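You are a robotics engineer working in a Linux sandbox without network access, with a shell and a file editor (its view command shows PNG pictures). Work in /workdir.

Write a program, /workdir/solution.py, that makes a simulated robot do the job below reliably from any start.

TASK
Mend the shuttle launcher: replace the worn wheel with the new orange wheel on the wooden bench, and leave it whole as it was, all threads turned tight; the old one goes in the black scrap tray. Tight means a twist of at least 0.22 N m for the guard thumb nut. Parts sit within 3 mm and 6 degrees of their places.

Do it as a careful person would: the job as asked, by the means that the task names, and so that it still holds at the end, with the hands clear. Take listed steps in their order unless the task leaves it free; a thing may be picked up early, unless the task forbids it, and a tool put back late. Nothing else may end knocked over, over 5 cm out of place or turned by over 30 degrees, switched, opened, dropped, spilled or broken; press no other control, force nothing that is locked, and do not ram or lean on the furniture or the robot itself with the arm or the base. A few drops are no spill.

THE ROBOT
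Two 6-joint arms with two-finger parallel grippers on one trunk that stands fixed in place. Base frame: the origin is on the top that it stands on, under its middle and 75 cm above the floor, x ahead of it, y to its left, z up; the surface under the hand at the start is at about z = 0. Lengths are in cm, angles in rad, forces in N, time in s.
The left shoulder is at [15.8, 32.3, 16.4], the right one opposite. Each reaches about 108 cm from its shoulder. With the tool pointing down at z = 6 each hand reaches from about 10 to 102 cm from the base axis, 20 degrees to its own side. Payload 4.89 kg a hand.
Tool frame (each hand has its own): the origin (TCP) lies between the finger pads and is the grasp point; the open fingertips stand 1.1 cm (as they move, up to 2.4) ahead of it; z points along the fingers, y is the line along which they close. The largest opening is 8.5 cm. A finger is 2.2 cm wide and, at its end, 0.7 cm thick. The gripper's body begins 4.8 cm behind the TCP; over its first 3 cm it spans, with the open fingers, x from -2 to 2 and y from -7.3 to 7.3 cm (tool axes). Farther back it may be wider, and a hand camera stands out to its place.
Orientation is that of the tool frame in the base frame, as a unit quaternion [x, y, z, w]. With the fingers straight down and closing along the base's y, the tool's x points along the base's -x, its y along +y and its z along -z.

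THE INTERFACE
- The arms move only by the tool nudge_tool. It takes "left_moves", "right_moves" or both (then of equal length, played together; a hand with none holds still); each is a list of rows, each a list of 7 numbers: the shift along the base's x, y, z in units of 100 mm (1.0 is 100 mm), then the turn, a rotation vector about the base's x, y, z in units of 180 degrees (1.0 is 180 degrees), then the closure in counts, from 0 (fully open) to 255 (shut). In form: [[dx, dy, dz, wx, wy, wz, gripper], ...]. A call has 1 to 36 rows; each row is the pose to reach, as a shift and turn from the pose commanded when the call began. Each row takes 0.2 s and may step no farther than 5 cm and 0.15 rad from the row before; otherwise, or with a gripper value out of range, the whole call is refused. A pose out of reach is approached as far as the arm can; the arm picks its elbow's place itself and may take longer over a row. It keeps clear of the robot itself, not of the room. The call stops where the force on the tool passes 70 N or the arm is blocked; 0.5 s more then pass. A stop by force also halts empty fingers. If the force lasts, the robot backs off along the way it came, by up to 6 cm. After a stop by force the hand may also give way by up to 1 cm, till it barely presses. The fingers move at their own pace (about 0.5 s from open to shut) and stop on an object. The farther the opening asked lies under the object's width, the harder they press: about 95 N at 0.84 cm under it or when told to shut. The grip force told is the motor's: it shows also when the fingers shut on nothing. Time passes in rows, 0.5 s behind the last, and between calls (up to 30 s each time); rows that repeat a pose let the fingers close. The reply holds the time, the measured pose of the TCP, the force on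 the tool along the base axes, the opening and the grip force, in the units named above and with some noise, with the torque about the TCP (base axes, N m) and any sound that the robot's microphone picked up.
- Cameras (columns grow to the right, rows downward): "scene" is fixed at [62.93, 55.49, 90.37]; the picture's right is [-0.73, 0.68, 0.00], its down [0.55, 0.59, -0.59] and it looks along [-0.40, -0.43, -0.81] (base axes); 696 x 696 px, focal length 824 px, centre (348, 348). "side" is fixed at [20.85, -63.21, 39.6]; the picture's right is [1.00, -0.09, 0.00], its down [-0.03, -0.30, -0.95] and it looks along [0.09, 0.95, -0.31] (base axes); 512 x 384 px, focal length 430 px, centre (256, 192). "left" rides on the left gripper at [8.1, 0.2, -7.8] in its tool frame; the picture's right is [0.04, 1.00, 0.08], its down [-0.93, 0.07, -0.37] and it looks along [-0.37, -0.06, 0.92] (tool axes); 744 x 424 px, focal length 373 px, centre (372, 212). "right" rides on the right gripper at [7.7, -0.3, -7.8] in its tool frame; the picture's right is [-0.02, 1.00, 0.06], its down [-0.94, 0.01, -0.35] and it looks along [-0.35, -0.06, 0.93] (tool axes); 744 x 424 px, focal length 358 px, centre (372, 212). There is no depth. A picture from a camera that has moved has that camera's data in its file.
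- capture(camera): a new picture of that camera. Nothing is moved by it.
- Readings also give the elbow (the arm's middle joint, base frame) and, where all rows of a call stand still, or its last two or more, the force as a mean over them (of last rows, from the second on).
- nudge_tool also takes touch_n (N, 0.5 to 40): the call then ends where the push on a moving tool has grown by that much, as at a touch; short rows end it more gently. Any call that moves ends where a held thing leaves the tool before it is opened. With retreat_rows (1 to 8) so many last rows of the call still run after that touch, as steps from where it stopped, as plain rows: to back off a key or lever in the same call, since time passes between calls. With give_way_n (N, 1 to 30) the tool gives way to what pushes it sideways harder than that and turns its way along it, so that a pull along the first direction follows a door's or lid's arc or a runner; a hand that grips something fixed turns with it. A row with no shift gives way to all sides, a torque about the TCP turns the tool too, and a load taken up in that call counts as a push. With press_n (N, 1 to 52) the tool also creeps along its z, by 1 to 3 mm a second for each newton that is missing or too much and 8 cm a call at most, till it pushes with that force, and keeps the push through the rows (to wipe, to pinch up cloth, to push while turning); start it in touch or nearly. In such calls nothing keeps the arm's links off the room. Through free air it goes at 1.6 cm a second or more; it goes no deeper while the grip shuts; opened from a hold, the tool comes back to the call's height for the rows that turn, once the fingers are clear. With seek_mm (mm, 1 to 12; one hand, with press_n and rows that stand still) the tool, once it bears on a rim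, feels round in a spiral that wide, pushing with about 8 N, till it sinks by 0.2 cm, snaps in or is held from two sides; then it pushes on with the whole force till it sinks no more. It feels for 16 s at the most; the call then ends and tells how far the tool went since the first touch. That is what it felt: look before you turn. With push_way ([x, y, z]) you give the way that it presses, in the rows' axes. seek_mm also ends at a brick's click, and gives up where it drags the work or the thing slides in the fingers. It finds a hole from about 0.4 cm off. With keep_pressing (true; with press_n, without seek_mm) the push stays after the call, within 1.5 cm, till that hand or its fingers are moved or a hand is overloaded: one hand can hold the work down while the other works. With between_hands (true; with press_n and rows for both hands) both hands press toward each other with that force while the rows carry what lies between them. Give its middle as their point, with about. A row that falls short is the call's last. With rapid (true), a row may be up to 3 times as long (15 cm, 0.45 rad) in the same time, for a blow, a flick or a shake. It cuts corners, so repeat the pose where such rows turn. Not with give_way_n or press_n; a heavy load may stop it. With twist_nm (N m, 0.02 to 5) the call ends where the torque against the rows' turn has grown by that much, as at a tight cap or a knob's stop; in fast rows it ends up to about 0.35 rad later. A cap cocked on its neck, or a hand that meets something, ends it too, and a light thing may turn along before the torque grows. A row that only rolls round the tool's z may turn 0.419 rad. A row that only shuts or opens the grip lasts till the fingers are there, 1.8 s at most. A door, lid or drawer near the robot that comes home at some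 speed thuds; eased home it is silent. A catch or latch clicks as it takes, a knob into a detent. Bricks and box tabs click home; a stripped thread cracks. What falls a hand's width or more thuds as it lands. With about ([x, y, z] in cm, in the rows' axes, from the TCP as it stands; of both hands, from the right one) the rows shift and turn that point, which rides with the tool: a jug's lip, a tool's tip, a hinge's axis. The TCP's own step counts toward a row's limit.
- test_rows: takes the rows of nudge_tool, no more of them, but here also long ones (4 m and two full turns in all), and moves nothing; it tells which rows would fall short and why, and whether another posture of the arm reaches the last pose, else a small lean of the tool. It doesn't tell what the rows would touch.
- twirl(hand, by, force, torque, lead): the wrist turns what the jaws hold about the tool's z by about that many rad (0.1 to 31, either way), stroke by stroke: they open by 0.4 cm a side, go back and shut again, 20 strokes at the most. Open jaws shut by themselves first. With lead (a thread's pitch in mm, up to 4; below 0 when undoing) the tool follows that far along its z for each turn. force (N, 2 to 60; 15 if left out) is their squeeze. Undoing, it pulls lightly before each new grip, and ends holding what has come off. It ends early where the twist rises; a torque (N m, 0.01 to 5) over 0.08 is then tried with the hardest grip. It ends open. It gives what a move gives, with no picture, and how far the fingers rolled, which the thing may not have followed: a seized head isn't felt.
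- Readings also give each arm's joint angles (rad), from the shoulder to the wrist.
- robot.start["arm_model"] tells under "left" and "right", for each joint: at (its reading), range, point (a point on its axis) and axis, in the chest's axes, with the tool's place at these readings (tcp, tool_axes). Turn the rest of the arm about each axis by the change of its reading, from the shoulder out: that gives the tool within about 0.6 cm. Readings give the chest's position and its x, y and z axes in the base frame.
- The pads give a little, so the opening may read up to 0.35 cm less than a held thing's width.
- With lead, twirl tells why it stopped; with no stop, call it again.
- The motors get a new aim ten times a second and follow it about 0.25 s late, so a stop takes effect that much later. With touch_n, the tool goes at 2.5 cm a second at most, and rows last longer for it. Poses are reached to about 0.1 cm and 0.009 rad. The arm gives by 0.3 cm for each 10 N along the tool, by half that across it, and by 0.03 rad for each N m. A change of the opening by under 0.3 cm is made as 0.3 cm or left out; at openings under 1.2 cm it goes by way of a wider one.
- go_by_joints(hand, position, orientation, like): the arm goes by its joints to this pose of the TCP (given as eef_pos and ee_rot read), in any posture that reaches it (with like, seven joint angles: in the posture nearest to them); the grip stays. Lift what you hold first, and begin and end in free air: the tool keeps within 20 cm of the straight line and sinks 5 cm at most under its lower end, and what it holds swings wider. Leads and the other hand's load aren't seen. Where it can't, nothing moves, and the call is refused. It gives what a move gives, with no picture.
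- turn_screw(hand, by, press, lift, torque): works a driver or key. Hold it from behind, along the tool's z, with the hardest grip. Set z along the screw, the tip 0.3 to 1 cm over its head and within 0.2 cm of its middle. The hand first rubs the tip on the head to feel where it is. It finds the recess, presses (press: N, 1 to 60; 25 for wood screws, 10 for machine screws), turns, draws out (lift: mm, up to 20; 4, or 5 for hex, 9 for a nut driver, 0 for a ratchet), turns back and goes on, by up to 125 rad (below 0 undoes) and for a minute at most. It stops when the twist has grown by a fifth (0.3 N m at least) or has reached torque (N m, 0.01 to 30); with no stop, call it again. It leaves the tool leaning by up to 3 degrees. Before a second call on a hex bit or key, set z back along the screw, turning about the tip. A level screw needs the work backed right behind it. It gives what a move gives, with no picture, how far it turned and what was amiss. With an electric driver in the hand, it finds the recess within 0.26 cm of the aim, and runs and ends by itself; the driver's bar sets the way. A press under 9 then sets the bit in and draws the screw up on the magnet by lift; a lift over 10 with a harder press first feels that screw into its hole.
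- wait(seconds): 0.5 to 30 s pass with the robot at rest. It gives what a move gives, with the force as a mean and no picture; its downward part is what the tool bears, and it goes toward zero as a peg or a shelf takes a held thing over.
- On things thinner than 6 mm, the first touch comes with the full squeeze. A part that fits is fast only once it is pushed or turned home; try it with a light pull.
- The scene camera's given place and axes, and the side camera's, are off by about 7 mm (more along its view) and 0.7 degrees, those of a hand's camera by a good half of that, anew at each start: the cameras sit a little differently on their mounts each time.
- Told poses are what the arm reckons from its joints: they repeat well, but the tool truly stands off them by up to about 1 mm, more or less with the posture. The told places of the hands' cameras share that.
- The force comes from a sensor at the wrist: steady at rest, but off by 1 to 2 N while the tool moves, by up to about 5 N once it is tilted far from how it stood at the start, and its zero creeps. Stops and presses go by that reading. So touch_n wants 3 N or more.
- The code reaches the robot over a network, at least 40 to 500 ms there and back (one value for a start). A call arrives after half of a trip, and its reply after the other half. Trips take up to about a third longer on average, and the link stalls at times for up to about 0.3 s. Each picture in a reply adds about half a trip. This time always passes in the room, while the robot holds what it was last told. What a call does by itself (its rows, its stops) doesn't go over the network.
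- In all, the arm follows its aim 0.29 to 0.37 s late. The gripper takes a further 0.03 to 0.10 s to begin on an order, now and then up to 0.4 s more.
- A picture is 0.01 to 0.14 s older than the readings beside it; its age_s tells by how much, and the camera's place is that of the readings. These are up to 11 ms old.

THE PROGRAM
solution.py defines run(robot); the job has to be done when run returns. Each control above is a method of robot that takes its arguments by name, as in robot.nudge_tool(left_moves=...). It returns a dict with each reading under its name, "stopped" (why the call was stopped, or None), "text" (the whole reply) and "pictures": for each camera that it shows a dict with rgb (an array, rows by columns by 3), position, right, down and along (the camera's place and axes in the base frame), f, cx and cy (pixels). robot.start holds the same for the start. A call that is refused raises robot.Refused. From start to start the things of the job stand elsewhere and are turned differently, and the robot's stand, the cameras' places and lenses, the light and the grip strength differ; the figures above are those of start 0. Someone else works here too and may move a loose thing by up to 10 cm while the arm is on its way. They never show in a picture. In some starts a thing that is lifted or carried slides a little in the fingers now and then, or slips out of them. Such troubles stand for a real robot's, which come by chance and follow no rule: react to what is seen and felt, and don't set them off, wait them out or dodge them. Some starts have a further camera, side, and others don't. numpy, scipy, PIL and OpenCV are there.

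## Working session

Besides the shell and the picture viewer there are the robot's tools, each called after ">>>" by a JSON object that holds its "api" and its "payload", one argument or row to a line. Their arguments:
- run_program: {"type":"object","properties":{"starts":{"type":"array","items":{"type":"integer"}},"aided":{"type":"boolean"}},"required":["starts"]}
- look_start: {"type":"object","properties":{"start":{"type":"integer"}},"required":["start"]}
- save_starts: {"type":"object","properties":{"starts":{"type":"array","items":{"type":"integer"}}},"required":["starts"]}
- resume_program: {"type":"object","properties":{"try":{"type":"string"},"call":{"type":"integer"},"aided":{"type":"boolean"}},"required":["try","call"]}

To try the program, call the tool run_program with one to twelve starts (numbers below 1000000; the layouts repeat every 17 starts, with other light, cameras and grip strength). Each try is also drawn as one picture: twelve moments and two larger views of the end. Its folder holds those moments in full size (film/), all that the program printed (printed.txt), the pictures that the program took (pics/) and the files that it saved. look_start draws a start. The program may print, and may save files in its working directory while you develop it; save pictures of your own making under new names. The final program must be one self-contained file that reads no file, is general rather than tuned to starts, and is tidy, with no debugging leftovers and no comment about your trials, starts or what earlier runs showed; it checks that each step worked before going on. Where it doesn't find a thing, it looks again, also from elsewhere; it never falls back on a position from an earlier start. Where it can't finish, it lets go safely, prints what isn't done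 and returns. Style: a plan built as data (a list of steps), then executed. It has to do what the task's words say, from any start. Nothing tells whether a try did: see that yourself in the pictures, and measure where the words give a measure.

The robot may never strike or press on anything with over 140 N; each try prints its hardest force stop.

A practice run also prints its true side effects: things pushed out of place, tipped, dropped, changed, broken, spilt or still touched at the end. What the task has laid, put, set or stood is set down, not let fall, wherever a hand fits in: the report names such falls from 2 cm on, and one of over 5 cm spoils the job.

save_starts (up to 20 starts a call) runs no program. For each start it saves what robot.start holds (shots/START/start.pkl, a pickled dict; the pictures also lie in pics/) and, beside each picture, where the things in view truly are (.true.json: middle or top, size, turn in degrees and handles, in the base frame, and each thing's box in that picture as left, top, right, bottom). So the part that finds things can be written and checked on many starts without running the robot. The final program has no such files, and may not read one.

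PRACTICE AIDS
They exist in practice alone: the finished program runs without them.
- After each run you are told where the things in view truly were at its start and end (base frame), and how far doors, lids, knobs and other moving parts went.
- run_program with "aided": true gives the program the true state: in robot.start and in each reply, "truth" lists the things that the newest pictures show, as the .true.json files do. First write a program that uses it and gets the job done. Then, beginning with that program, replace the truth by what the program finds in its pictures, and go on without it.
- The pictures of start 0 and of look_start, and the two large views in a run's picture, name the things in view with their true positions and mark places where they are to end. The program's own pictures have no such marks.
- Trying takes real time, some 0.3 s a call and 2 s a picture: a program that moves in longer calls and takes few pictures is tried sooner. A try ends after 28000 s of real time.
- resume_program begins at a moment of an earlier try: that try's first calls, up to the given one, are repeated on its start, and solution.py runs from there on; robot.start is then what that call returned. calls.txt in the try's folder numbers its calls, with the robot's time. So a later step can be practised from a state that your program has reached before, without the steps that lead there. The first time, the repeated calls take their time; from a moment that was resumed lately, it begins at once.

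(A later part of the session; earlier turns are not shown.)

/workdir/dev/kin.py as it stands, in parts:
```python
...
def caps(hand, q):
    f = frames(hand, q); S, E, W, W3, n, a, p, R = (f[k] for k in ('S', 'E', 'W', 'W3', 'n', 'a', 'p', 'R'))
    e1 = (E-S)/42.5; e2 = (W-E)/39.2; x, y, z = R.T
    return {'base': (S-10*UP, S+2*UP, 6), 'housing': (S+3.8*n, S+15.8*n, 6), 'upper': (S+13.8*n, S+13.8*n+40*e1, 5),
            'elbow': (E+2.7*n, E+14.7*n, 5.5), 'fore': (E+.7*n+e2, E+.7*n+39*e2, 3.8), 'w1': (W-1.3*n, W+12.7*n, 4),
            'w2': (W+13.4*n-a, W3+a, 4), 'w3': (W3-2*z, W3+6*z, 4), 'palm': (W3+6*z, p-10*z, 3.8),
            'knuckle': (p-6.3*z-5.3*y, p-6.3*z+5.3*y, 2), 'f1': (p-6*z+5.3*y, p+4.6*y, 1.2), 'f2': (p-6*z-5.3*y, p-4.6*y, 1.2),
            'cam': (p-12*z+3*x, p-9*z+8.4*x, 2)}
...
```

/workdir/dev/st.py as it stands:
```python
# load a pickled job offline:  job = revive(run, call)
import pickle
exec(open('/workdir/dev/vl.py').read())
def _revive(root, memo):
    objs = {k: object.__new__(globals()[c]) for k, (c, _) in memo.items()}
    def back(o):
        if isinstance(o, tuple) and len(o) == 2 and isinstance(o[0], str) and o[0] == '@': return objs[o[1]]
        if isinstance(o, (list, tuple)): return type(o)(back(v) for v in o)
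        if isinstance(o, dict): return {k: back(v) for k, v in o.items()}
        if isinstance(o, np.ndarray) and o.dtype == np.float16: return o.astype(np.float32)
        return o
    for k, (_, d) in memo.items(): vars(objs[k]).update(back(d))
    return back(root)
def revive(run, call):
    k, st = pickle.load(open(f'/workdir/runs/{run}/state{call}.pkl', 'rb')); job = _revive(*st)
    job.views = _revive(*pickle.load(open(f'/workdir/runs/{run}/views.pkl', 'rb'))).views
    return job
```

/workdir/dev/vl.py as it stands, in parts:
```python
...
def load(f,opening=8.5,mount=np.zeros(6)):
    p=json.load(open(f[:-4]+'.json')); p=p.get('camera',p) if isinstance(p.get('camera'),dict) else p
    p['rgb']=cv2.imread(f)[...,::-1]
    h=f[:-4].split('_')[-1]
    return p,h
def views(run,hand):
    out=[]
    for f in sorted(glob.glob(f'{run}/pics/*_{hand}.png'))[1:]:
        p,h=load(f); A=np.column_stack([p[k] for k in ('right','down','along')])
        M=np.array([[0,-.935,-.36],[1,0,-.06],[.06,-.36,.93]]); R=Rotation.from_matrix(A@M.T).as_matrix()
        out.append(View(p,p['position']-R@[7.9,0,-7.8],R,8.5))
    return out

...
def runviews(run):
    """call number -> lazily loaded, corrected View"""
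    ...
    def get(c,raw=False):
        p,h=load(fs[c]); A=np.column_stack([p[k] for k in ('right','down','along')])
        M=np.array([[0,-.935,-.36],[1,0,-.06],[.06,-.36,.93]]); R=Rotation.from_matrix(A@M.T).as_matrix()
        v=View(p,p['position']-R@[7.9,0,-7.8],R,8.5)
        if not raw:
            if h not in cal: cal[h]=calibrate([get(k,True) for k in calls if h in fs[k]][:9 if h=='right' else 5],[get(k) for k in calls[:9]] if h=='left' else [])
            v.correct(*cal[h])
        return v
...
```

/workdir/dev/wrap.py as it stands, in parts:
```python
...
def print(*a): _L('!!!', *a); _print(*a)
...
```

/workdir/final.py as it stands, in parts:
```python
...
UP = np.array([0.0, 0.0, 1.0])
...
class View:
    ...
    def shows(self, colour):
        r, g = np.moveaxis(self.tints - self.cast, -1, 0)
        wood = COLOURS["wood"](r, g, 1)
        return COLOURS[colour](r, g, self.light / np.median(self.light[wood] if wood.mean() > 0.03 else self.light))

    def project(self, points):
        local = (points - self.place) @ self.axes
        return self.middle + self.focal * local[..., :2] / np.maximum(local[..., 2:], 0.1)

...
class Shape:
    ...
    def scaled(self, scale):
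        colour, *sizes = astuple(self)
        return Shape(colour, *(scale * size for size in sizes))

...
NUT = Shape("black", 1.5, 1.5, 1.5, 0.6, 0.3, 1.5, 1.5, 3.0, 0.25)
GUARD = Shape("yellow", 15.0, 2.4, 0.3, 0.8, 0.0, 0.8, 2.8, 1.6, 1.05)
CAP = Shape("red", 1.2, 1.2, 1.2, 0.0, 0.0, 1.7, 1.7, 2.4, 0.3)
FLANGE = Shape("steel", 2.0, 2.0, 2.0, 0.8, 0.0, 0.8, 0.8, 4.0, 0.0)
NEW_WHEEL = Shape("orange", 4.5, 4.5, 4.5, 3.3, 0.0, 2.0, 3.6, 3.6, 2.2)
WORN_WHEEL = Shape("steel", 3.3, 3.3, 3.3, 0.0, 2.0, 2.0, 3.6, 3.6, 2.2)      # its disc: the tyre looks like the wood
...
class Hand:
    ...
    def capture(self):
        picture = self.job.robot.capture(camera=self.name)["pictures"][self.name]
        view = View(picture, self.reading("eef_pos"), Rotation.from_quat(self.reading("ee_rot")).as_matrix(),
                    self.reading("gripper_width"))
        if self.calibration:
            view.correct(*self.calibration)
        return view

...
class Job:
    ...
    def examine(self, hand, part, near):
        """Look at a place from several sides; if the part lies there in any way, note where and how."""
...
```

>>> {"api": "run_program", "payload": {
  "starts": [0,3,4,7,12,15,19,23,25,30,31,33],
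  "aided": true
}}

```text
start 0: the program ran to its end; ended at 1877 s after 790 calls; force stops 0; side effects: none; picture: runs/025_start0/film.png
truly, at the start (base frame, cm): wheel guard middle [27.6, 12.0, 11.6], turned -92.0 degrees; orange wheel middle [21.5, -10.5, 1.8], turned 129.0 degrees; wheel flange middle [27.9, 17.8, 7.4], turned -92.0 degrees; orange wheel middle [27.4, 6.2, 5.1], turned -92.0 degrees; wheel flange middle [27.4, 6.2, 7.4], turned -92.0 degrees; guard thumb nut middle [28.2, 25.8, 11.7], turned -92.0 degrees; guard thumb nut middle [27.1, -1.8, 11.7], turned -92.0 degrees; worn wheel middle [27.9, 17.8, 5.1], turned -92.0 degrees; black scrap tray top [26.1, 37.2, 0.4], turned -90.0 degrees; leaflet middle [60.3, 20.2, 12.5], turned -79.0 degrees; light switch rocker middle [78.5, 60.1, 44.3], turned to 7.0 degrees (shut -7.0, open 7.0); scrap tray middle [26.1, 37.2, 1.4], turned -90.0 degrees; thread spool middle [28.1, -23.6, 2.6], turned 106.0 degrees; spool cap middle [35.5, -26.4, 0.8], turned 80.0 degrees
truly, at the end (base frame, cm): wheel guard middle [27.6, 12.0, 11.6], turned -92.0 degrees; orange wheel middle [21.5, -10.5, 1.8], turned 129.0 degrees; wheel flange middle [27.9, 17.8, 7.4], turned -92.0 degrees; orange wheel middle [27.4, 6.2, 5.1], turned -92.0 degrees; wheel flange middle [27.4, 6.2, 7.4], turned -92.0 degrees; guard thumb nut middle [28.2, 25.8, 11.7], turned -92.0 degrees; guard thumb nut middle [34.2, -12.6, 0.8], turned 40.0 degrees; worn wheel middle [27.9, 17.8, 5.1], turned -92.0 degrees; black scrap tray top [26.1, 37.2, 0.4], turned -90.0 degrees; thread spool middle [28.1, -23.6, 2.6], turned 106.0 degrees; spool cap middle [35.5, -26.4, 0.8], turned 80.0 degrees; hand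 wheel middle [43.6, -31.1, 1.5], turned 93.0 degrees; bronze ring middle [31.8, -33.2, 0.4], turned 81.0 degrees; spool seat middle [23.2, -36.8, 0.5], turned 58.0 degrees; cork chuck middle [38.3, -51.2, 1.4], turned 142.0 degrees; leaflet middle [60.3, 20.2, 12.5], turned -79.0 degrees
truly, parts that move: light switch rocker turns from -7 (shut) to 7 (open) degrees: 7 at the start, 7 to 7 on the way, 7 at the end
unscrew right nut: the right nut slipped out of the fingers
unscrew right nut: cannot stand the right nut up
unscrew right nut: cannot stand the right nut up
unscrew right nut: cannot stand the right nut up
unscrew right nut: cannot stand the right nut up
unscrew right nut: cannot stand the right nut up
unscrew right nut: cannot stand the right nut up
unscrew right nut: cannot stand the right nut up
Not done: unscrew right nut, unscrew left nut, take off guard, take off cap, take off flange, scrap worn wheel, fit new wheel, fit flange, fit cap, press home cap, fit guard, screw on right nut, screw on left nut, stand clear

start 3: the program ran to its end; ended at 2190 s after 877 calls; force stops 0; side effects: none; picture: runs/025_start3/film.png
truly, at the start (base frame, cm): wheel guard middle [27.3, 39.9, 11.1], turned -90.0 degrees; orange wheel middle [39.8, 6.5, 1.7], turned -17.0 degrees; wheel flange middle [27.3, 45.5, 7.1], turned -90.0 degrees; orange wheel middle [27.2, 34.3, 4.9], turned -90.0 degrees; wheel flange middle [27.2, 34.3, 7.1], turned -90.0 degrees; spindle cap middle [27.3, 45.5, 8.3], turned -90.0 degrees; guard thumb nut middle [27.4, 53.2, 11.3], turned -90.0 degrees; spindle cap middle [27.2, 34.3, 8.3], turned -90.0 degrees; guard thumb nut middle [27.2, 26.5, 11.3], turned -90.0 degrees; worn wheel middle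 [27.3, 45.5, 4.9], turned -90.0 degrees; black scrap tray top [25.2, 67.2, 0.3], turned -75.0 degrees; thread spool middle [27.8, 0.9, 2.5], turned 113.0 degrees; spool cap middle [34.4, 0.3, 0.7], turned 90.0 degrees; hand wheel middle [44.8, -5.0, 1.5], turned 76.0 degrees; bronze ring middle [32.6, -7.5, 0.4], turned 97.0 degrees; cork chuck middle [41.9, -12.5, 1.3], turned 85.0 degrees
truly, at the end (base frame, cm): wheel guard middle [47.5, 51.7, 1.3], turned -137.0 degrees; orange wheel middle [39.8, 6.5, 1.7], turned -17.0 degrees; wheel flange middle [31.9, 17.9, 0.3], turned 141.0 degrees; orange wheel middle [27.2, 34.3, 4.9], turned -91.0 degrees; wheel flange middle [27.2, 34.2, 7.1], turned -91.0 degrees; spindle cap middle [15.5, 13.5, 0.8], turned -91.0 degrees; guard thumb nut middle [45.6, 60.1, 0.7], turned -62.0 degrees; spindle cap middle [27.2, 34.3, 8.3], turned -90.0 degrees; guard thumb nut middle [25.9, 13.5, 0.7], turned -21.0 degrees; worn wheel middle [27.3, 45.4, 4.9], turned -91.0 degrees; black scrap tray top [25.2, 67.2, 0.3], turned -75.0 degrees; thread spool middle [27.8, 0.9, 2.5], turned 113.0 degrees; spool cap middle [34.4, 0.3, 0.7], turned 90.0 degrees; leaflet middle [59.9, 29.1, 12.9], turned -82.0 degrees; bronze ring middle [32.6, -7.5, 0.4], turned 97.0 degrees; hand wheel middle [44.8, -5.0, 1.5], turned 76.0 degrees
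take off guard: the guard slipped out of the fingers
take off flange: the flange slipped out of the fingers
take off flange: cannot stand the flange up
take off flange: cannot stand the flange up
take off flange: the fingers did not close on the flange
take off flange: cannot stand the flange up
take off flange: cannot stand the flange up
take off flange: cannot stand the flange up
take off flange: cannot stand the flange up
Not done: take off flange, scrap worn wheel, fit new wheel, fit flange, fit cap, press home cap, fit guard, screw on right nut, screw on left nut, stand clear

start 4: the program ran to its end; ended at 457 s after 192 calls; force stops 0; side effects: none; picture: runs/025_start4/film.png
truly, at the start (base frame, cm): wheel guard middle [29.7, 46.0, 12.0], turned -93.0 degrees; orange wheel middle [30.0, 19.8, 1.8], turned 123.0 degrees; wheel flange middle [29.9, 52.1, 7.6], turned -93.0 degrees; orange wheel middle [29.4, 40.0, 5.3], turned -93.0 degrees; wheel flange middle [29.4, 40.0, 7.6], turned -93.0 degrees; spindle cap middle [29.9, 52.1, 9.0], turned -93.0 degrees; guard thumb nut middle [30.3, 60.5, 12.2], turned -93.0 degrees; spindle cap middle [29.4, 40.0, 9.0], turned -93.0 degrees; guard thumb nut middle [29.0, 31.6, 12.2], turned -93.0 degrees; worn wheel middle [29.9, 52.1, 5.3], turned -93.0 degrees; black scrap tray top [31.4, 71.7, 0.3], turned -84.0 degrees; thread spool middle [29.1, 5.2, 2.7], turned 98.0 degrees; spool cap middle [34.2, 7.8, 0.6], turned 98.0 degrees; hand wheel middle [42.9, 4.0, 1.5], turned 122.0 degrees; bronze ring middle [34.3, -3.2, 0.3], turned 105.0 degrees; cork chuck middle [43.5, -8.5, 1.2], turned 144.0 degrees
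truly, at the end (base frame, cm): wheel guard middle [44.1, 41.9, 1.4], turned -93.0 degrees; orange wheel middle [30.0, 19.8, 1.8], turned 123.0 degrees; wheel flange middle [17.0, 7.5, 0.3], turned 58.0 degrees; orange wheel middle [29.4, 40.0, 5.3], turned -93.0 degrees; wheel flange middle [29.4, 40.0, 7.6], turned -93.0 degrees; spindle cap middle [42.5, 15.0, 0.8], turned 37.0 degrees; guard thumb nut middle [45.6, 64.5, 0.7], turned -146.0 degrees; spindle cap middle [29.4, 40.0, 9.0], turned -93.0 degrees; guard thumb nut middle [14.0, 15.0, 0.7], turned 3.0 degrees; worn wheel middle [29.9, 52.1, 5.3], turned -93.0 degrees; black scrap tray top [31.4, 71.7, 0.3], turned -84.0 degrees; thread spool middle [29.1, 5.2, 2.7], turned 98.0 degrees; spool cap middle [34.2, 7.8, 0.6], turned 98.0 degrees; spool seat middle [24.0, -2.9, 0.4], turned 78.0 degrees
scrap worn wheel: no hand reaches the worn wheel
scrap worn wheel: no hand reaches the worn wheel
scrap worn wheel: no hand reaches the worn wheel
scrap worn wheel: no hand reaches the worn wheel
scrap worn wheel: no hand reaches the worn wheel
scrap worn wheel: no hand reaches the worn wheel
scrap worn wheel: no hand reaches the worn wheel
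scrap worn wheel: no hand reaches the worn wheel
Not done: scrap worn wheel, fit new wheel, fit flange, fit cap, press home cap, fit guard, screw on right nut, screw on left nut, stand clear

start 7: the program ran to its end; ended at 423 s after 182 calls; force stops 0; side effects: none; picture: runs/025_start7/film.png
truly, at the start (base frame, cm): wheel guard middle [29.2, 40.8, 11.1], turned -93.0 degrees; orange wheel middle [29.4, 46.4, 4.8], turned -93.0 degrees; wheel flange middle [29.4, 46.4, 7.0], turned -93.0 degrees; orange wheel middle [28.8, 13.2, 1.6], turned 85.0 degrees; wheel flange middle [28.9, 35.2, 7.0], turned -93.0 degrees; guard thumb nut middle [29.8, 54.2, 11.2], turned -93.0 degrees; guard thumb nut middle [28.5, 27.4, 11.2], turned -93.0 degrees; worn wheel middle [28.9, 35.2, 4.8], turned -93.0 degrees; black scrap tray top [29.9, 66.4, 0.2], turned -77.0 degrees; thread spool middle [27.3, 0.9, 2.7], turned 101.0 degrees; spool cap middle [32.3, 4.9, 0.5], turned 45.0 degrees; hand wheel middle [43.3, -0.1, 1.4], turned 41.0 degrees; bronze ring middle [33.3, -9.2, 0.2], turned 78.0 degrees; spool seat middle [26.8, -6.3, 0.3], turned 77.0 degrees; cork chuck middle [44.7, -13.9, 1.1], turned 52.0 degrees; scrap tray middle [29.9, 66.4, 1.1], turned -77.0 degrees
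truly, at the end (base frame, cm): 
unscrew left nut: the left nut met something on its way down
unscrew left nut: the left nut met something on its way down
unscrew left nut: the left nut met something on its way down
unscrew left nut: the left nut slipped out of the fingers
unscrew left nut: the fingers met something above the left nut
unscrew left nut: the fingers met something above the left nut
unscrew left nut: no hand reaches the left nut
unscrew left nut: the fingers met something above the left nut
Not done: unscrew left nut, take off guard, take off cap, take off flange, scrap worn wheel, fit new wheel, fit flange, fit cap, press home cap, fit guard, screw on right nut, screw on left nut, stand clear

start 12: the program ran to its end; ended at 534 s after 224 calls; force stops 1, the hardest at 70 N; side effects: none; picture: runs/025_start12/film.png
truly, at the start (base frame, cm): wheel guard middle [23.4, 12.4, 11.4], turned -86.0 degrees; orange wheel middle [24.8, -12.3, 1.6], turned -133.0 degrees; wheel flange middle [23.0, 18.2, 7.2], turned -86.0 degrees; orange wheel middle [23.8, 6.6, 4.9], turned -86.0 degrees; wheel flange middle [23.8, 6.6, 7.2], turned -86.0 degrees; spindle cap middle [23.0, 18.2, 8.5], turned -86.0 degrees; guard thumb nut middle [22.4, 26.2, 11.5], turned -86.0 degrees; spindle cap middle [23.8, 6.6, 8.5], turned -86.0 degrees; guard thumb nut middle [24.4, -1.4, 11.5], turned -86.0 degrees; worn wheel middle [23.0, 18.2, 4.9], turned -86.0 degrees; black scrap tray top [23.6, 39.3, 0.2], turned -95.0 degrees; leaflet middle [46.0, 16.0, 12.3], turned -96.0 degrees; scrap tray middle [23.6, 39.3, 1.2], turned -95.0 degrees; spool cap middle [33.9, -20.8, 0.5], turned 145.0 degrees; thread spool middle [26.8, -23.2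, 2.5], turned 54.0 degrees
truly, at the end (base frame, cm): wheel guard middle [23.4, 12.4, 11.4], turned -86.0 degrees; orange wheel middle [24.8, -12.3, 1.6], turned -133.0 degrees; wheel flange middle [23.0, 18.2, 7.2], turned -86.0 degrees; orange wheel middle [23.8, 6.6, 4.9], turned -86.0 degrees; wheel flange middle [23.8, 6.6, 7.2], turned -86.0 degrees; spindle cap middle [23.0, 18.2, 8.5], turned -86.0 degrees; guard thumb nut middle [22.4, 26.2, 11.5], turned -86.0 degrees; spindle cap middle [23.8, 6.6, 8.5], turned -86.0 degrees; guard thumb nut middle [11.3, 31.3, 0.5], turned 106.0 degrees; worn wheel middle [23.0, 18.2, 4.9], turned -86.0 degrees; black scrap tray top [23.6, 39.3, 0.2], turned -95.0 degrees; leaflet middle [46.0, 16.0, 12.3], turned -96.0 degrees; scrap tray middle [23.6, 39.3, 1.2], turned -95.0 degrees
unscrew right nut: the right nut slipped out of the fingers
unscrew right nut: the right hand fell short (stopped in row 13 (right hand): the arm was blocked (hand on something outside); the commanded pose is now the measured one)
unscrew right nut: the right hand fell short (stopped in row 3 (right hand): the arm was blocked (hand on something outside); the commanded pose is now the measured one)
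unscrew right nut: the right hand fell short (stopped in row 5 (right hand): the arm was blocked (hand on something outside); the commanded pose is now the measured one)
unscrew right nut: the right hand fell short (stopped in row 4 (right hand): the arm was blocked (hand on something outside); the commanded pose is now the measured one)
unscrew right nut: the right hand fell short (stopped in row 6 (right hand): the arm was blocked (hand on something outside); the commanded pose is now the measured one)
unscrew right nut: the right nut slipped out of the fingers
unscrew right nut: the fingers met something above the right nut
Not done: unscrew right nut, unscrew left nut, take off guard, take off cap, take off flange, scrap worn wheel, fit new wheel, fit flange, fit cap, press home cap, fit guard, screw on right nut, screw on left nut, stand clear

start 15: the program ran to its end; ended at 865 s after 360 calls; force stops 0; side effects: none; picture: runs/025_start15/film.png
truly, at the start (base frame, cm): wheel guard middle [29.8, 32.0, 11.1], turned -94.0 degrees; orange wheel middle [30.2, 37.8, 4.6], turned -94.0 degrees; wheel flange middle [30.2, 37.8, 6.9], turned -94.0 degrees; orange wheel middle [22.8, 8.1, 1.3], turned -152.0 degrees; wheel flange middle [29.4, 26.2, 6.9], turned -94.0 degrees; spindle cap middle [30.2, 37.8, 8.2], turned -94.0 degrees; guard thumb nut middle [30.7, 45.9, 11.3], turned -94.0 degrees; spindle cap middle [29.4, 26.2, 8.2], turned -94.0 degrees; guard thumb nut middle [28.9, 18.1, 11.3], turned -94.0 degrees; worn wheel middle [29.4, 26.2, 4.6], turned -94.0 degrees; black scrap tray top [28.7, 58.5, -0.1], turned -110.0 degrees; leaflet middle [52.1, 24.7, 12.5], turned -107.0 degrees; spool cap middle [38.3, -4.6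, 0.3], turned 135.0 degrees; thread spool middle [28.2, -4.5, 2.3], turned 97.0 degrees; hand wheel middle [38.7, -17.4, 1.0], turned 94.0 degrees
truly, at the end (base frame, cm): wheel guard middle [59.1, -7.5, 0.9], turned -154.0 degrees; orange wheel middle [30.2, 37.8, 4.6], turned -94.0 degrees; wheel flange middle [30.2, 37.8, 6.9], turned -94.0 degrees; orange wheel middle [6.0, 10.3, 1.3], turned 76.0 degrees; wheel flange middle [15.5, 22.5, -0.1], turned -144.0 degrees; spindle cap middle [30.2, 37.8, 8.2], turned -94.0 degrees; guard thumb nut middle [44.0, 54.1, 0.3], turned -48.0 degrees; spindle cap middle [33.8, 3.0, 0.4], turned -163.0 degrees; guard thumb nut middle [0.8, 12.6, 0.4], turned -72.0 degrees; worn wheel middle [29.3, 58.9, 1.7], turned -114.0 degrees; black scrap tray top [28.8, 58.5, -0.1], turned -110.0 degrees; thread spool middle [28.2, -4.5, 2.3], turned 97.0 degrees; spool seat middle [23.0, -18.2, 0.0], turned 74.0 degrees; spool cap middle [38.6, -5.1, 0.3], turned 141.0 degrees
take off cap: the cap slipped out of the fingers
fit new wheel: the new wheel slipped out of the fingers
fit new wheel: the fingers did not close on the new wheel
fit new wheel: the fingers did not close on the new wheel
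fit new wheel: the fingers did not close on the new wheel
fit new wheel: the fingers did not close on the new wheel
fit new wheel: the fingers did not close on the new wheel
fit new wheel: the fingers did not close on the new wheel
fit new wheel: the fingers did not close on the new wheel
Not done: fit new wheel, fit flange, fit cap, press home cap, fit guard, screw on right nut, screw on left nut, stand clear

start 19: the program ran to its end; ended at 540 s after 217 calls; force stops 0; side effects: none; picture: runs/025_start19/film.png
truly, at the start (base frame, cm): wheel guard middle [25.6, 35.7, 10.6], turned -85.0 degrees; orange wheel middle [25.1, 41.1, 4.6], turned -85.0 degrees; wheel flange middle [25.1, 41.1, 6.7], turned -85.0 degrees; orange wheel middle [23.5, 7.6, 1.6], turned -23.0 degrees; wheel flange middle [26.0, 30.3, 6.7], turned -85.0 degrees; guard thumb nut middle [24.5, 48.5, 10.8], turned -85.0 degrees; guard thumb nut middle [26.6, 22.8, 10.8], turned -85.0 degrees; worn wheel middle [26.0, 30.3, 4.6], turned -85.0 degrees; black scrap tray top [21.0, 62.0, 0.3], turned -98.0 degrees; thread spool middle [28.8, -0.5, 2.6], turned 131.0 degrees; leaflet middle [60.6, 26.0, 12.2], turned -96.0 degrees; scrap tray middle [21.0, 62.0, 1.3], turned -98.0 degrees; spool cap middle [39.4, -4.6, 0.6], turned 129.0 degrees; hand wheel middle [44.8, -10.3, 1.3], turned 80.0 degrees; bronze ring middle [36.0, -14.6, 0.2], turned 129.0 degrees
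truly, at the end (base frame, cm): wheel guard middle [25.6, 35.7, 10.6], turned -85.0 degrees; orange wheel middle [25.1, 41.1, 4.6], turned -85.0 degrees; wheel flange middle [25.1, 41.1, 6.7], turned -85.0 degrees; orange wheel middle [23.5, 7.6, 1.6], turned -23.0 degrees; wheel flange middle [26.0, 30.3, 6.7], turned -85.0 degrees; guard thumb nut middle [24.5, 48.5, 10.8], turned -85.0 degrees; spindle cap middle [26.0, 30.3, 8.0], turned -85.0 degrees; guard thumb nut middle [42.5, 17.9, 0.6], turned -16.0 degrees; worn wheel middle [26.0, 30.3, 4.6], turned -85.0 degrees; black scrap tray top [21.0, 62.0, 0.3], turned -98.0 degrees; thread spool middle [28.8, -0.5, 2.6], turned 131.0 degrees; spool cap middle [39.4, -4.6, 0.6], turned 129.0 degrees; leaflet middle [60.6, 26.0, 12.2], turned -96.0 degrees; hand wheel middle [44.8, -10.3, 1.3], turned 80.0 degrees; bronze ring middle [36.0, -14.6, 0.2], turned 129.0 degrees; spool seat middle [26.4, -14.3, 0.3], turned 86.0 degrees
unscrew right nut: the right nut slipped out of the fingers
unscrew right nut: the right nut slipped out of the fingers
unscrew right nut: the fingers did not close on the right nut
unscrew right nut: the fingers met something above the right nut
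unscrew right nut: the right nut met something on its way down
unscrew right nut: the right nut met something on its way down
unscrew right nut: the right nut met something on its way down
unscrew right nut: the right nut slipped out of the fingers
Not done: unscrew right nut, unscrew left nut, take off guard, take off cap, take off flange, scrap worn wheel, fit new wheel, fit flange, fit cap, press home cap, fit guard, screw on right nut, screw on left nut, stand clear

start 23: the program ran to its end; ended at 399 s after 160 calls; force stops 0; side effects: launcher guard is still touched; picture: runs/025_start23/film.png
truly, at the start (base frame, cm): wheel guard middle [23.3, 9.1, 11.4], turned -92.0 degrees; orange wheel middle [23.5, 15.0, 4.8], turned -92.0 degrees; wheel flange middle [23.5, 15.0, 7.1], turned -92.0 degrees; orange wheel middle [22.9, -15.1, 1.5], turned -48.0 degrees; wheel flange middle [23.1, 3.2, 7.1], turned -92.0 degrees; guard thumb nut middle [23.8, 23.1, 11.5], turned -92.0 degrees; guard thumb nut middle [22.8, -4.9, 11.5], turned -92.0 degrees; worn wheel middle [23.1, 3.2, 4.8], turned -92.0 degrees; black scrap tray top [26.0, 35.6, 0.0], turned -79.0 degrees; leaflet middle [51.7, 10.8, 13.8], turned -85.0 degrees; scrap tray middle [26.0, 35.6, 1.0], turned -79.0 degrees
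truly, at the end (base frame, cm): wheel guard middle [45.5, -18.1, 16.2], turned -12.0 degrees; orange wheel middle [23.6, 15.0, 4.8], turned -92.0 degrees; wheel flange middle [23.5, 15.0, 7.1], turned -92.0 degrees; orange wheel middle [22.9, -15.1, 1.5], turned -48.0 degrees; spindle cap middle [23.5, 15.0, 8.5], turned -92.0 degrees; guard thumb nut middle [9.5, 19.5, 0.4], turned -162.0 degrees; guard thumb nut middle [44.0, -24.0, 0.4], turned -58.0 degrees; worn wheel middle [23.1, 3.2, 4.8], turned -93.0 degrees; black scrap tray top [26.0, 35.6, 0.0], turned -79.0 degrees; spool cap middle [31.8, -29.0, 0.4], turned 61.0 degrees; hand wheel middle [39.7, -38.2, 1.1], turned 62.0 degrees; thread spool middle [24.0, -27.4, 2.3], turned 64.0 degrees; leaflet middle [53.1, 11.1, 13.8], turned -83.0 degrees; bronze ring middle [27.3, -40.6, 0.1], turned 113.0 degrees; cork chuck middle [39.3, -47.1, 1.0], turned 115.0 degrees; spool seat middle [20.5, -37.5, 0.1], turned 61.0 degrees
take off guard: the guard slipped out of the fingers
take off guard: the guard met something on its way down
take off guard: the guard met something on its way down
take off guard: no free place for the guard
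take off guard: no free place for the guard
take off guard: no free place for the guard
take off guard: no free place for the guard
take off guard: no free place for the guard
recover: no free place for the guard
recover: no free place for the guard
recover: no free place for the guard
recover: no free place for the guard
recover: no free place for the guard
recover: no free place for the guard
recover: no free place for the guard
recover: no free place for the guard
Not done: take off guard, take off cap, take off flange, scrap worn wheel, fit new wheel, fit flange, fit cap, press home cap, fit guard, screw on right nut, screw on left nut, stand clear

start 25: the program ran to its end; ended at 617 s after 257 calls; force stops 0; side effects: launcher worn is still touched; launcher worn was dropped, not set down; picture: runs/025_start25/film.png
truly, at the start (base frame, cm): wheel guard middle [25.9, 30.9, 11.5], turned -93.0 degrees; orange wheel middle [6.0, 20.5, 1.7], turned -131.0 degrees; wheel flange middle [26.2, 36.6, 7.3], turned -93.0 degrees; orange wheel middle [25.7, 25.1, 5.0], turned -93.0 degrees; wheel flange middle [25.7, 25.1, 7.3], turned -93.0 degrees; guard thumb nut middle [26.7, 44.7, 11.6], turned -93.0 degrees; guard thumb nut middle [25.2, 17.1, 11.6], turned -93.0 degrees; worn wheel middle [26.2, 36.6, 5.0], turned -93.0 degrees; black scrap tray top [25.0, 58.3, 0.3], turned -105.0 degrees; thread spool middle [28.1, -4.8, 2.8], turned 96.0 degrees; spool cap middle [34.8, -5.5, 0.7], turned 138.0 degrees; scrap tray middle [25.0, 58.3, 1.3], turned -105.0 degrees; hand wheel middle [41.5, -11.9, 1.3], turned 35.0 degrees; bronze ring middle [30.0, -13.1, 0.3], turned 121.0 degrees; leaflet middle [59.8, 31.9, 12.2], turned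 -95.0 degrees; cork chuck middle [40.8, -24.0, 1.3], turned 94.0 degrees
truly, at the end (base frame, cm): wheel guard middle [42.6, 31.5, 1.3], turned -93.0 degrees; orange wheel middle [6.0, 20.5, 1.7], turned -131.0 degrees; wheel flange middle [29.0, 6.1, 0.3], turned -173.0 degrees; orange wheel middle [25.7, 25.1, 5.0], turned -93.0 degrees; wheel flange middle [25.7, 25.1, 7.3], turned -93.0 degrees; spindle cap middle [34.1, 13.6, 0.8], turned 171.0 degrees; guard thumb nut middle [41.1, 9.0, 0.7], turned -125.0 degrees; spindle cap middle [25.7, 25.1, 8.6], turned -93.0 degrees; guard thumb nut middle [20.0, 4.6, 0.7], turned 7.0 degrees; worn wheel middle [19.7, 45.6, 4.9], turned -124.0 degrees; black scrap tray top [25.0, 58.3, 0.3], turned -105.0 degrees; scrap tray middle [25.0, 58.3, 1.3], turned -105.0 degrees; leaflet middle [59.8, 31.9, 12.2], turned -95.0 degrees; thread spool middle [28.1, -4.8, 2.8], turned 96.0 degrees; bronze ring middle [30.0, -13.1, 0.3], turned 121.0 degrees; spool cap middle [34.8, -5.5, 0.7], turned 138.0 degrees
take off cap: the cap slipped out of the fingers
scrap worn wheel: the worn wheel slipped out of the fingers
scrap worn wheel: no hand reaches the worn wheel
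scrap worn wheel: no hand reaches the worn wheel
scrap worn wheel: no hand reaches the worn wheel
scrap worn wheel: no hand reaches the worn wheel
scrap worn wheel: no hand reaches the worn wheel
scrap worn wheel: no hand reaches the worn wheel
scrap worn wheel: no hand reaches the worn wheel
Not done: scrap worn wheel, fit new wheel, fit flange, fit cap, press home cap, fit guard, screw on right nut, screw on left nut, stand clear

start 30: the program ran to its end; ended at 2525 s after 1038 calls; force stops 0; side effects: none; picture: runs/025_start30/film.png
truly, at the start (base frame, cm): wheel guard middle [24.3, 33.9, 10.2], turned -86.0 degrees; orange wheel middle [19.8, 9.6, 1.3], turned 115.0 degrees; wheel flange middle [24.0, 39.2, 6.4], turned -86.0 degrees; orange wheel middle [24.7, 28.5, 4.3], turned -86.0 degrees; wheel flange middle [24.7, 28.5, 6.4], turned -86.0 degrees; guard thumb nut middle [23.5, 46.5, 10.3], turned -86.0 degrees; guard thumb nut middle [25.2, 21.2, 10.3], turned -86.0 degrees; worn wheel middle [24.0, 39.2, 4.3], turned -86.0 degrees; black scrap tray top [24.8, 58.4, 0.0], turned -98.0 degrees; leaflet middle [52.2, 26.8, 12.7], turned -99.0 degrees; thread spool middle [29.2, -6.7, 2.4], turned 123.0 degrees; scrap tray middle [24.8, 58.4, 0.9], turned -98.0 degrees; spool cap middle [36.8, -6.4, 0.3], turned 136.0 degrees; hand wheel middle [43.2, -11.8, 1.1], turned 82.0 degrees; spool seat middle [28.0, -13.7, 0.1], turned 64.0 degrees; bronze ring middle [35.2, -16.3, 0.0], turned 136.0 degrees
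truly, at the end (base frame, cm): wheel guard middle [36.5, 36.2, 0.9], turned -86.0 degrees; orange wheel middle [24.0, 39.1, 4.3], turned 115.0 degrees; wheel flange middle [24.0, 39.2, 6.4], turned -56.0 degrees; orange wheel middle [24.7, 28.5, 4.3], turned -86.0 degrees; wheel flange middle [24.7, 28.5, 6.4], turned -86.0 degrees; spindle cap middle [14.5, -9.1, 0.7], turned 140.0 degrees; guard thumb nut middle [9.5, 15.0, 0.3], turned 34.0 degrees; spindle cap middle [24.7, 28.5, 7.6], turned -86.0 degrees; guard thumb nut middle [32.0, 12.1, 0.3], turned -27.0 degrees; worn wheel middle [24.9, 58.3, 1.7], turned -76.0 degrees; black scrap tray top [24.8, 58.4, 0.0], turned -98.0 degrees; thread spool middle [29.2, -6.7, 2.4], turned 123.0 degrees; spool seat middle [28.0, -13.7, 0.1], turned 64.0 degrees; spool cap middle [36.8, -6.4, 0.3], turned 136.0 degrees; bronze ring middle [35.2, -16.3, 0.0], turned 136.0 degrees; hand wheel middle [43.2, -11.8, 1.1], turned 82.0 degrees
unscrew left nut: the left nut slipped out of the fingers
take off cap: the cap slipped out of the fingers
take off cap: cannot stand the cap up
fit cap: the cap slipped out of the fingers
fit cap: the cap does not go on
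fit cap: cannot stand the cap up
fit cap: cannot stand the cap up
fit cap: the cap does not go on
fit cap: cannot stand the cap up
fit cap: the cap does not go on
fit cap: cannot stand the cap up
Not done: fit cap, press home cap, fit guard, screw on right nut, screw on left nut, stand clear

start 31: the program ran to its end; ended at 2381 s after 922 calls; force stops 0; side effects: none; picture: runs/025_start31/film.png
truly, at the start (base frame, cm): wheel guard middle [22.3, 41.2, 10.0], turned -84.0 degrees; orange wheel middle [21.8, 46.4, 4.1], turned -84.0 degrees; wheel flange middle [21.8, 46.4, 6.2], turned -84.0 degrees; orange wheel middle [14.7, 15.0, 1.2], turned -13.0 degrees; wheel flange middle [22.8, 36.0, 6.2], turned -84.0 degrees; spindle cap middle [21.8, 46.4, 7.4], turned -84.0 degrees; guard thumb nut middle [21.0, 53.6, 10.1], turned -84.0 degrees; spindle cap middle [22.8, 36.0, 7.4], turned -84.0 degrees; guard thumb nut middle [23.5, 28.7, 10.1], turned -84.0 degrees; worn wheel middle [22.8, 36.0, 4.1], turned -84.0 degrees; black scrap tray top [17.8, 68.4, -0.1], turned -89.0 degrees; spool cap middle [34.4, 5.1, 0.2], turned 72.0 degrees; thread spool middle [27.4, 0.9, 2.1], turned 81.0 degrees; hand wheel middle [44.6, -2.1, 1.1], turned 55.0 degrees; leaflet middle [47.1, 34.7, 13.0], turned -72.0 degrees; bronze ring middle [32.4, -6.6, -0.1], turned 99.0 degrees
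truly, at the end (base frame, cm): wheel guard middle [22.3, 41.1, 10.0], turned -84.0 degrees; orange wheel middle [21.8, 46.4, 4.1], turned -84.0 degrees; wheel flange middle [21.8, 46.4, 6.2], turned -84.0 degrees; orange wheel middle [22.8, 36.0, 4.1], turned -53.0 degrees; wheel flange middle [22.8, 36.0, 6.2], turned 95.0 degrees; spindle cap middle [21.8, 46.4, 7.4], turned -84.0 degrees; guard thumb nut middle [3.5, 25.5, 0.2], turned -119.0 degrees; spindle cap middle [22.8, 36.0, 7.4], turned 166.0 degrees; guard thumb nut middle [23.3, 21.5, 0.2], turned -130.0 degrees; worn wheel middle [18.5, 68.4, 1.6], turned 65.0 degrees; black scrap tray top [17.9, 68.4, -0.1], turned -89.0 degrees; thread spool middle [27.4, 0.9, 2.1], turned 81.0 degrees; spool cap middle [34.4, 5.1, 0.2], turned 72.0 degrees; bronze ring middle [32.4, -6.6, -0.1], turned 99.0 degrees; spool seat middle [23.9, -8.6, 0.0], turned 77.0 degrees; hand wheel middle [44.6, -2.1, 1.1], turned 55.0 degrees
take off guard: the guard slipped out of the fingers
scrap worn wheel: the worn wheel does not lie in the tray
scrap worn wheel: no hand reaches the worn wheel
scrap worn wheel: no hand reaches the worn wheel
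fit guard: the guard slipped out of the fingers
screw on right nut: the right nut slipped out of the fingers
screw on right nut: cannot stand the right nut up
screw on right nut: no hand reaches the right nut
screw on right nut: no hand reaches the right nut
screw on right nut: no hand reaches the right nut
screw on right nut: the fingers met something above the right nut
screw on right nut: no hand reaches the right nut
screw on right nut: no hand reaches the right nut
Not done: screw on right nut, screw on left nut, stand clear

start 33: the program ran to its end; ended at 772 s after 333 calls; force stops 1, the hardest at 70 N; side effects: launcher flange was dropped, not set down; picture: runs/025_start33/film.png
truly, at the start (base frame, cm): wheel guard middle [27.0, 16.6, 10.9], turned -93.0 degrees; orange wheel middle [27.3, 22.3, 4.5], turned -93.0 degrees; wheel flange middle [27.3, 22.3, 6.8], turned -93.0 degrees; orange wheel middle [18.5, -5.9, 1.3], turned 155.0 degrees; wheel flange middle [26.7, 10.9, 6.8], turned -93.0 degrees; guard thumb nut middle [27.8, 30.2, 11.0], turned -93.0 degrees; guard thumb nut middle [26.3, 3.0, 11.0], turned -93.0 degrees; worn wheel middle [26.7, 10.9, 4.5], turned -93.0 degrees; black scrap tray top [26.8, 43.9, -0.1], turned -110.0 degrees; leaflet middle [52.4, 13.0, 13.6], turned -80.0 degrees; scrap tray middle [26.8, 43.9, 1.0], turned -110.0 degrees; spool cap middle [32.7, -19.7, 0.2], turned 67.0 degrees; light switch rocker middle [78.7, 63.8, 43.8], turned to 7.0 degrees (shut -7.0, open 7.0); thread spool middle [24.3, -20.6, 2.3], turned 75.0 degrees
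truly, at the end (base frame, cm): wheel guard middle [39.9, -13.8, 0.9], turned -34.0 degrees; orange wheel middle [27.3, 22.3, 4.5], turned -93.0 degrees; wheel flange middle [27.3, 22.3, 6.8], turned -93.0 degrees; orange wheel middle [26.8, 10.9, 4.5], turned 175.0 degrees; wheel flange middle [27.3, -1.9, -0.1], turned 177.0 degrees; spindle cap middle [27.3, 22.3, 8.1], turned -93.0 degrees; guard thumb nut middle [12.5, 16.5, 0.3], turned 82.0 degrees; spindle cap middle [14.0, 10.4, 0.4], turned 67.0 degrees; guard thumb nut middle [37.9, -3.0, 0.3], turned 65.0 degrees; worn wheel middle [27.7, 43.6, 1.7], turned -103.0 degrees; black scrap tray top [26.8, 43.9, -0.1], turned -110.0 degrees; thread spool middle [24.3, -20.6, 2.3], turned 75.0 degrees; spool cap middle [32.7, -19.7, 0.2], turned 67.0 degrees; leaflet middle [52.4, 13.0, 13.6], turned -80.0 degrees; bronze ring middle [30.6, -30.9, -0.1], turned 76.0 degrees; hand wheel middle [43.1, -27.6, 1.1], turned 94.0 degrees
truly, parts that move: light switch rocker turns from -7 (shut) to 7 (open) degrees: 7 at the start, 7 to 7 on the way, 7 at the end
take off flange: the flange slipped out of the fingers
take off flange: the fingers met something above the flange
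fit flange: the fingers did not close on the flange
fit flange: the fingers did not close on the flange
fit flange: the fingers did not close on the flange
fit flange: the fingers did not close on the flange
fit flange: the fingers met something above the flange
fit flange: the fingers met something above the flange
fit flange: the fingers did not close on the flange
fit flange: the right hand fell short (stopped in row 1 (right hand): the force on the tool passed its limit at 70 N (the readings are from after the stop); the commanded pose is now the measured one)
Not done: fit flange, fit cap, press home cap, fit guard, screw on right nut, screw on left nut, stand clear
```

```bash
cd /workdir && cat > dev/ev.py <<'EOF'
import sys,re
# ev.py run start [from [count]] : the recovery events of a try
L=open(f'/workdir/runs/{sys.argv[1]}_start{sys.argv[2]}/log.txt').read().split('\n'); a=int(sys.argv[3]) if len(sys.argv)>3 else 0; n=int(sys.argv[4]) if len(sys.argv)>4 else 12; c=0; out=[]
for l in L:
    m=re.match(r'(\d+) ',l)
    if m: c=int(m[1])
    if c<a: continue
    if re.search(r'attitude|FOUND|!!!|INJECTED|CRASH',l): out.append(f'{c} '+re.sub(r' from \S+| views.*','',l.strip())[:150])
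    elif re.search(r'grip<pick_up<put_right|release<set_down<put_right',l): out.append(re.sub(r't=\d+ |<\S+| n=\d+ | F=\S+ Tz=\S+','',l)[:150])
print(f'# {sys.argv[2]}'); print('\n'.join(out[:n]))
EOF
python3 dev/ev.py 025 0 0 14; python3 dev/ev.py 025 3 0 22;  python3 dev/ev.py 025 30 0 26
```

```text
# 0
56 INJECTED DROP right nut
57 !!! unscrew right nut: the right nut slipped out of the fingers
67 attitude black middle 27.07,-1.85,12.48 axis 0.59,0.53,-0.61 match 0.69
67 FOUND right nut 27.61,-1.36,11.93 lean 53 [right nut off -0.06,-0.04,0.11 yaw 74.0 tilt 0]
86 attitude black middle 36.02,-14.25,0.73 axis 0.77,-0.08,0.63 match 0.85
86 FOUND right nut 35.31,-14.18,0.15 lean 51 [right nut off -0.01,-0.07,0.17 yaw 178.0 tilt 0]
107 attitude black middle 34.24,-11.84,0.78 axis -0.62,0.37,0.69 match 0.85
107 FOUND right nut 34.81,-12.18,0.14 lean 47 [right nut off -0.03,-0.01,0.13 yaw -40.0 tilt 0]
127 attitude black middle 33.69,-13.83,0.81 axis -0.75,-0.33,0.58 match 0.86
127 FOUND right nut 34.38,-13.52,0.28 lean 55 [right nut off -0.11,-0.02,0.08 yaw -13.0 tilt 0]
148 attitude black middle 32.93,-14.61,0.80 axis -0.72,-0.31,0.62 match 0.85
148 FOUND right nut 33.59,-14.33,0.23 lean 51 [right nut off -0.14,-0.03,0.09 yaw -47.0 tilt 0]
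161 !!! unscrew right nut: cannot stand the right nut up
169 attitude black middle 33.40,-13.20,0.74 axis -0.76,-0.27,0.59 match 0.85
# 3
119 INJECTED DROP guard
120 !!! take off guard: the guard slipped out of the fingers
140 attitude yellow middle 47.56,51.90,0.35 axis -0.02,0.01,1.00 match 0.96
142 FOUND guard 47.58,51.93,0.00 lean 0 [guard off -0.08,-0.23,-0.09 yaw -137.0 tilt 0]
164 INJECTED DROP flange
165 !!! take off flange: the flange slipped out of the fingers
175 attitude steel middle 32.01,17.99,0.61 axis -0.25,-0.01,0.97 match 0.96
175 FOUND flange 32.11,18.00,0.23 lean 15 [flange off -0.01,-0.19,-0.31 yaw -73.0 tilt 0]
196 attitude steel middle 32.08,18.11,0.60 axis -0.18,-0.18,0.97 match 0.97
196 FOUND flange 32.15,18.17,0.21 lean 15 [flange off -0.08,-0.11,-0.30 yaw 164.0 tilt 0]
217 attitude steel middle 31.99,17.98,0.51 axis 0.15,-0.15,0.98 match 0.97
217 FOUND flange 31.93,18.04,0.13 lean 12 [flange off -0.09,-0.08,-0.21 yaw -172.0 tilt 0]
238 attitude steel middle 31.96,18.08,0.54 axis 0.08,-0.23,0.97 match 0.97
238 FOUND flange 31.93,18.17,0.15 lean 14 [flange off -0.06,-0.08,-0.24 yaw 131.0 tilt 0]
259 attitude steel middle 32.05,18.22,0.64 axis -0.27,-0.03,0.96 match 0.95
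259 FOUND flange 32.16,18.24,0.26 lean 16 [flange off -0.05,-0.12,-0.34 yaw -80.0 tilt 0]
272 !!! take off flange: cannot stand the flange up
280 attitude steel middle 31.93,17.93,0.50 axis 0.15,-0.16,0.98 match 0.97
280 FOUND flange 31.87,17.99,0.11 lean 12 [flange off -0.03,-0.13,-0.20 yaw -48.0 tilt 0]
301 attitude steel middle 32.00,17.97,0.59 axis 0.08,-0.22,0.97 match 0.97
301 FOUND flange 31.96,18.05,0.20 lean 13 [flange off 0.00,-0.07,-0.29 yaw -103.0 tilt 0]
322 attitude steel middle 32.03,18.22,0.57 axis -0.25,-0.09,0.96 match 0.95
# 30
171 INJECTED DROP left nut
172 !!! unscrew left nut: the left nut slipped out of the fingers
182 attitude black middle 22.26,46.77,13.93 axis 0.56,-0.42,0.71 match 0.09
182 attitude black middle 23.33,46.65,12.65 axis 0.02,-0.77,0.64 match 0.46
184 FOUND left nut 23.53,46.49,9.63 lean 0 [left nut off -0.03,0.01,0.77 yaw -127.0 tilt 0]
225 INJECTED DROP cap
226 !!! take off cap: the cap slipped out of the fingers
236 attitude red middle 28.33,3.88,0.72 axis -0.64,-0.75,0.17 match 0.76
236 FOUND cap 28.84,4.48,0.59 lean 80 [cap off -0.03,0.02,-0.32 yaw -81.0 tilt 0]
256 attitude red middle 14.93,-9.71,0.76 axis -0.65,-0.76,0.05 match 0.74
256 FOUND cap 15.45,-9.11,0.73 lean 87 [cap off 0.07,0.11,-0.06 yaw -40.0 tilt 90]
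276 attitude red middle 16.20,-8.28,0.62 axis 0.08,-0.21,0.98 match 0.87
276 FOUND cap 16.14,-8.11,-0.15 lean 13 [cap off 0.00,-0.02,-0.22 yaw 10.0 tilt 180]
296 attitude red middle 31.90,4.27,0.45 axis -0.10,0.15,0.98 match 0.82
296 FOUND cap 31.98,4.15,-0.33 lean 10 [cap off 0.00,0.03,-0.05 yaw -40.0 tilt 180]
316 attitude red middle 32.24,4.89,0.95 axis 0.88,-0.42,0.20 match 0.82
316 FOUND cap 31.53,5.23,0.79 lean 78 [cap off -0.04,0.01,-0.55 yaw -86.0 tilt 180]
328 !!! take off cap: cannot stand the cap up
336 attitude red middle 14.79,-9.30,0.68 axis -0.60,-0.80,0.07 match 0.73
336 FOUND cap 15.26,-8.67,0.62 lean 86 [cap off 0.01,0.00,0.02 yaw 140.0 tilt 90]
356 attitude red middle 15.96,-8.03,0.73 axis -0.92,-0.37,0.16 match 0.85
356 FOUND cap 16.69,-7.74,0.60 lean 81 [cap off 0.04,-0.07,-0.33 yaw 146.0 tilt 0]
376 attitude red middle 17.96,-7.54,0.57 axis -0.00,0.11,0.99 match 0.89
378 FOUND cap 17.98,-7.48,-0.33 lean 0 [cap off 0.02,-0.02,-0.06 yaw 61.0 tilt 180]
453 attitude red middle 17.96,-7.44,0.59 axis 0.03,-0.11,0.99 match 0.88
455 FOUND cap 17.99,-7.46,-0.33 lean 0 [cap off 0.01,-0.04,-0.06 yaw 61.0 tilt 180]
```

```bash
cd /workdir && cat > dev/ds.py <<'EOF'
# dataset of examine() calls with truth
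exec(open('/workdir/dev/st.py').read())
SH={'nut':NUT,'guard':GUARD,'cap':CAP,'flange':FLANGE,'worn':WORN_WHEEL,'new':NEW_WHEEL}
def cases(pattern,per=7):
    out=[]
    for d in sorted(glob.glob(pattern)):
        log=open(d+'/log.txt').read().split('\n'); caps=[]; n={}
        if not any('attitude' in l for l in log): continue
        st=_revive(*pickle.load(open(sorted(glob.glob(d+'/state*.pkl'))[0],'rb'))[1]); last=None
        for l in log:
            m=re.match(r'(\d+) capture.*examine',l)
            if m: caps.append(int(m[1]))
            m=re.match(r' +attitude \w+ from (\S+) middle (\S+) axis (\S+) match (\S+) views (\d)',l)
            if m: last=(caps[-int(m[5]):],*[np.array(m[k].split(','),float) for k in (1,2,3)],float(m[4]))
            m=re.match(r' +FOUND ([a-z ]+) (\S+) lean (\d+) .* off (\S+) yaw (\S+) tilt (\d+)',l)
            if m and last and last[4]>.6:
                key=[k for k in SH if k in m[1]][0]; sh=SH[key].scaled(st.launcher.scale); tilt=int(m[6]); ax=last[3]*np.sign(last[3][2]*np.cos(np.radians(int(m[3])))+1e-9)
                centre=np.array(m[2].split(','),float)+(ax if 0<int(m[3])<180 else UP*np.sign(ax[2]))*sh.height/2+np.array(m[4].split(','),float)
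                n[key,tilt//30]=n.get((key,tilt//30),0)+1
                if n[key,tilt//30]<=per: out.append(dict(run=d,key=key,shape=sh,calls=last[0],foot=last[1],centre=centre,tilt=tilt,yaw=float(m[5]),bench=st.bench.height))
                last=None
    return out
_G={}
def vs(c):
    if c['run'] not in _G: _G[c['run']]=runviews(c['run'])
    return [_G[c['run']](k) for k in c['calls']]
EOF
python3 - <<'EOF'
exec(open('/workdir/dev/ds.py').read())
C=cases('runs/025*',3); import collections; print(len(C),collections.Counter((c['key'],c['tilt']) for c in C))
rows=[];done=set()
for c in C:
    k=(c['key'],c['tilt']//30)
    if k in done or c['key'] not in('nut','cap') or c['centre'][2]>3 or len(rows)>5: continue
    done.add(k); T=[]; print(k,c['run'],c['calls'])
    for v in (vs(c)*2)[:4]:
        p=v.project(c['centre']); im=cv2.getRectSubPix(v.rgb,(90,90),tuple(p))[...,::-1]; m=cv2.getRectSubPix(v.shows(c['shape'].colour).astype(np.uint8)*255,(90,90),tuple(p))
        im=cv2.resize(np.uint8(255*(im/255)**.65),None,fx=2,fy=2); T.append(im.copy()); 
        if len(T)>2: cv2.drawContours(T[-1],cv2.findContours(np.uint8(cv2.resize(m,None,fx=2,fy=2)>127),1,1)[0],-1,(0,255,0),1)
    rows.append(np.hstack(T))
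while len(rows)<6: rows.append(rows[0]*0)
cv2.imwrite('v/a.jpg',np.hstack([np.vstack(rows[:3]),np.vstack(rows[3:])]))
EOF
```

```text
42 Counter({('nut', 0): 10, ('cap', 0): 6, ('flange', 0): 6, ('guard', 0): 4, ('new', 179): 3, ('nut', 180): 3, ('worn', 155): 3, ('cap', 90): 3, ('cap', 180): 3, ('guard', 46): 1})
('nut', 0) runs/025_start0 [80, 82, 84, 86]
('cap', 0) runs/025_start15 [155, 157, 159, 161]
('nut', 6) runs/025_start19 [74, 76, 78, 80]
('cap', 3) runs/025_start30 [250, 252, 254, 256]
('cap', 6) runs/025_start30 [270, 272, 274, 276]
```

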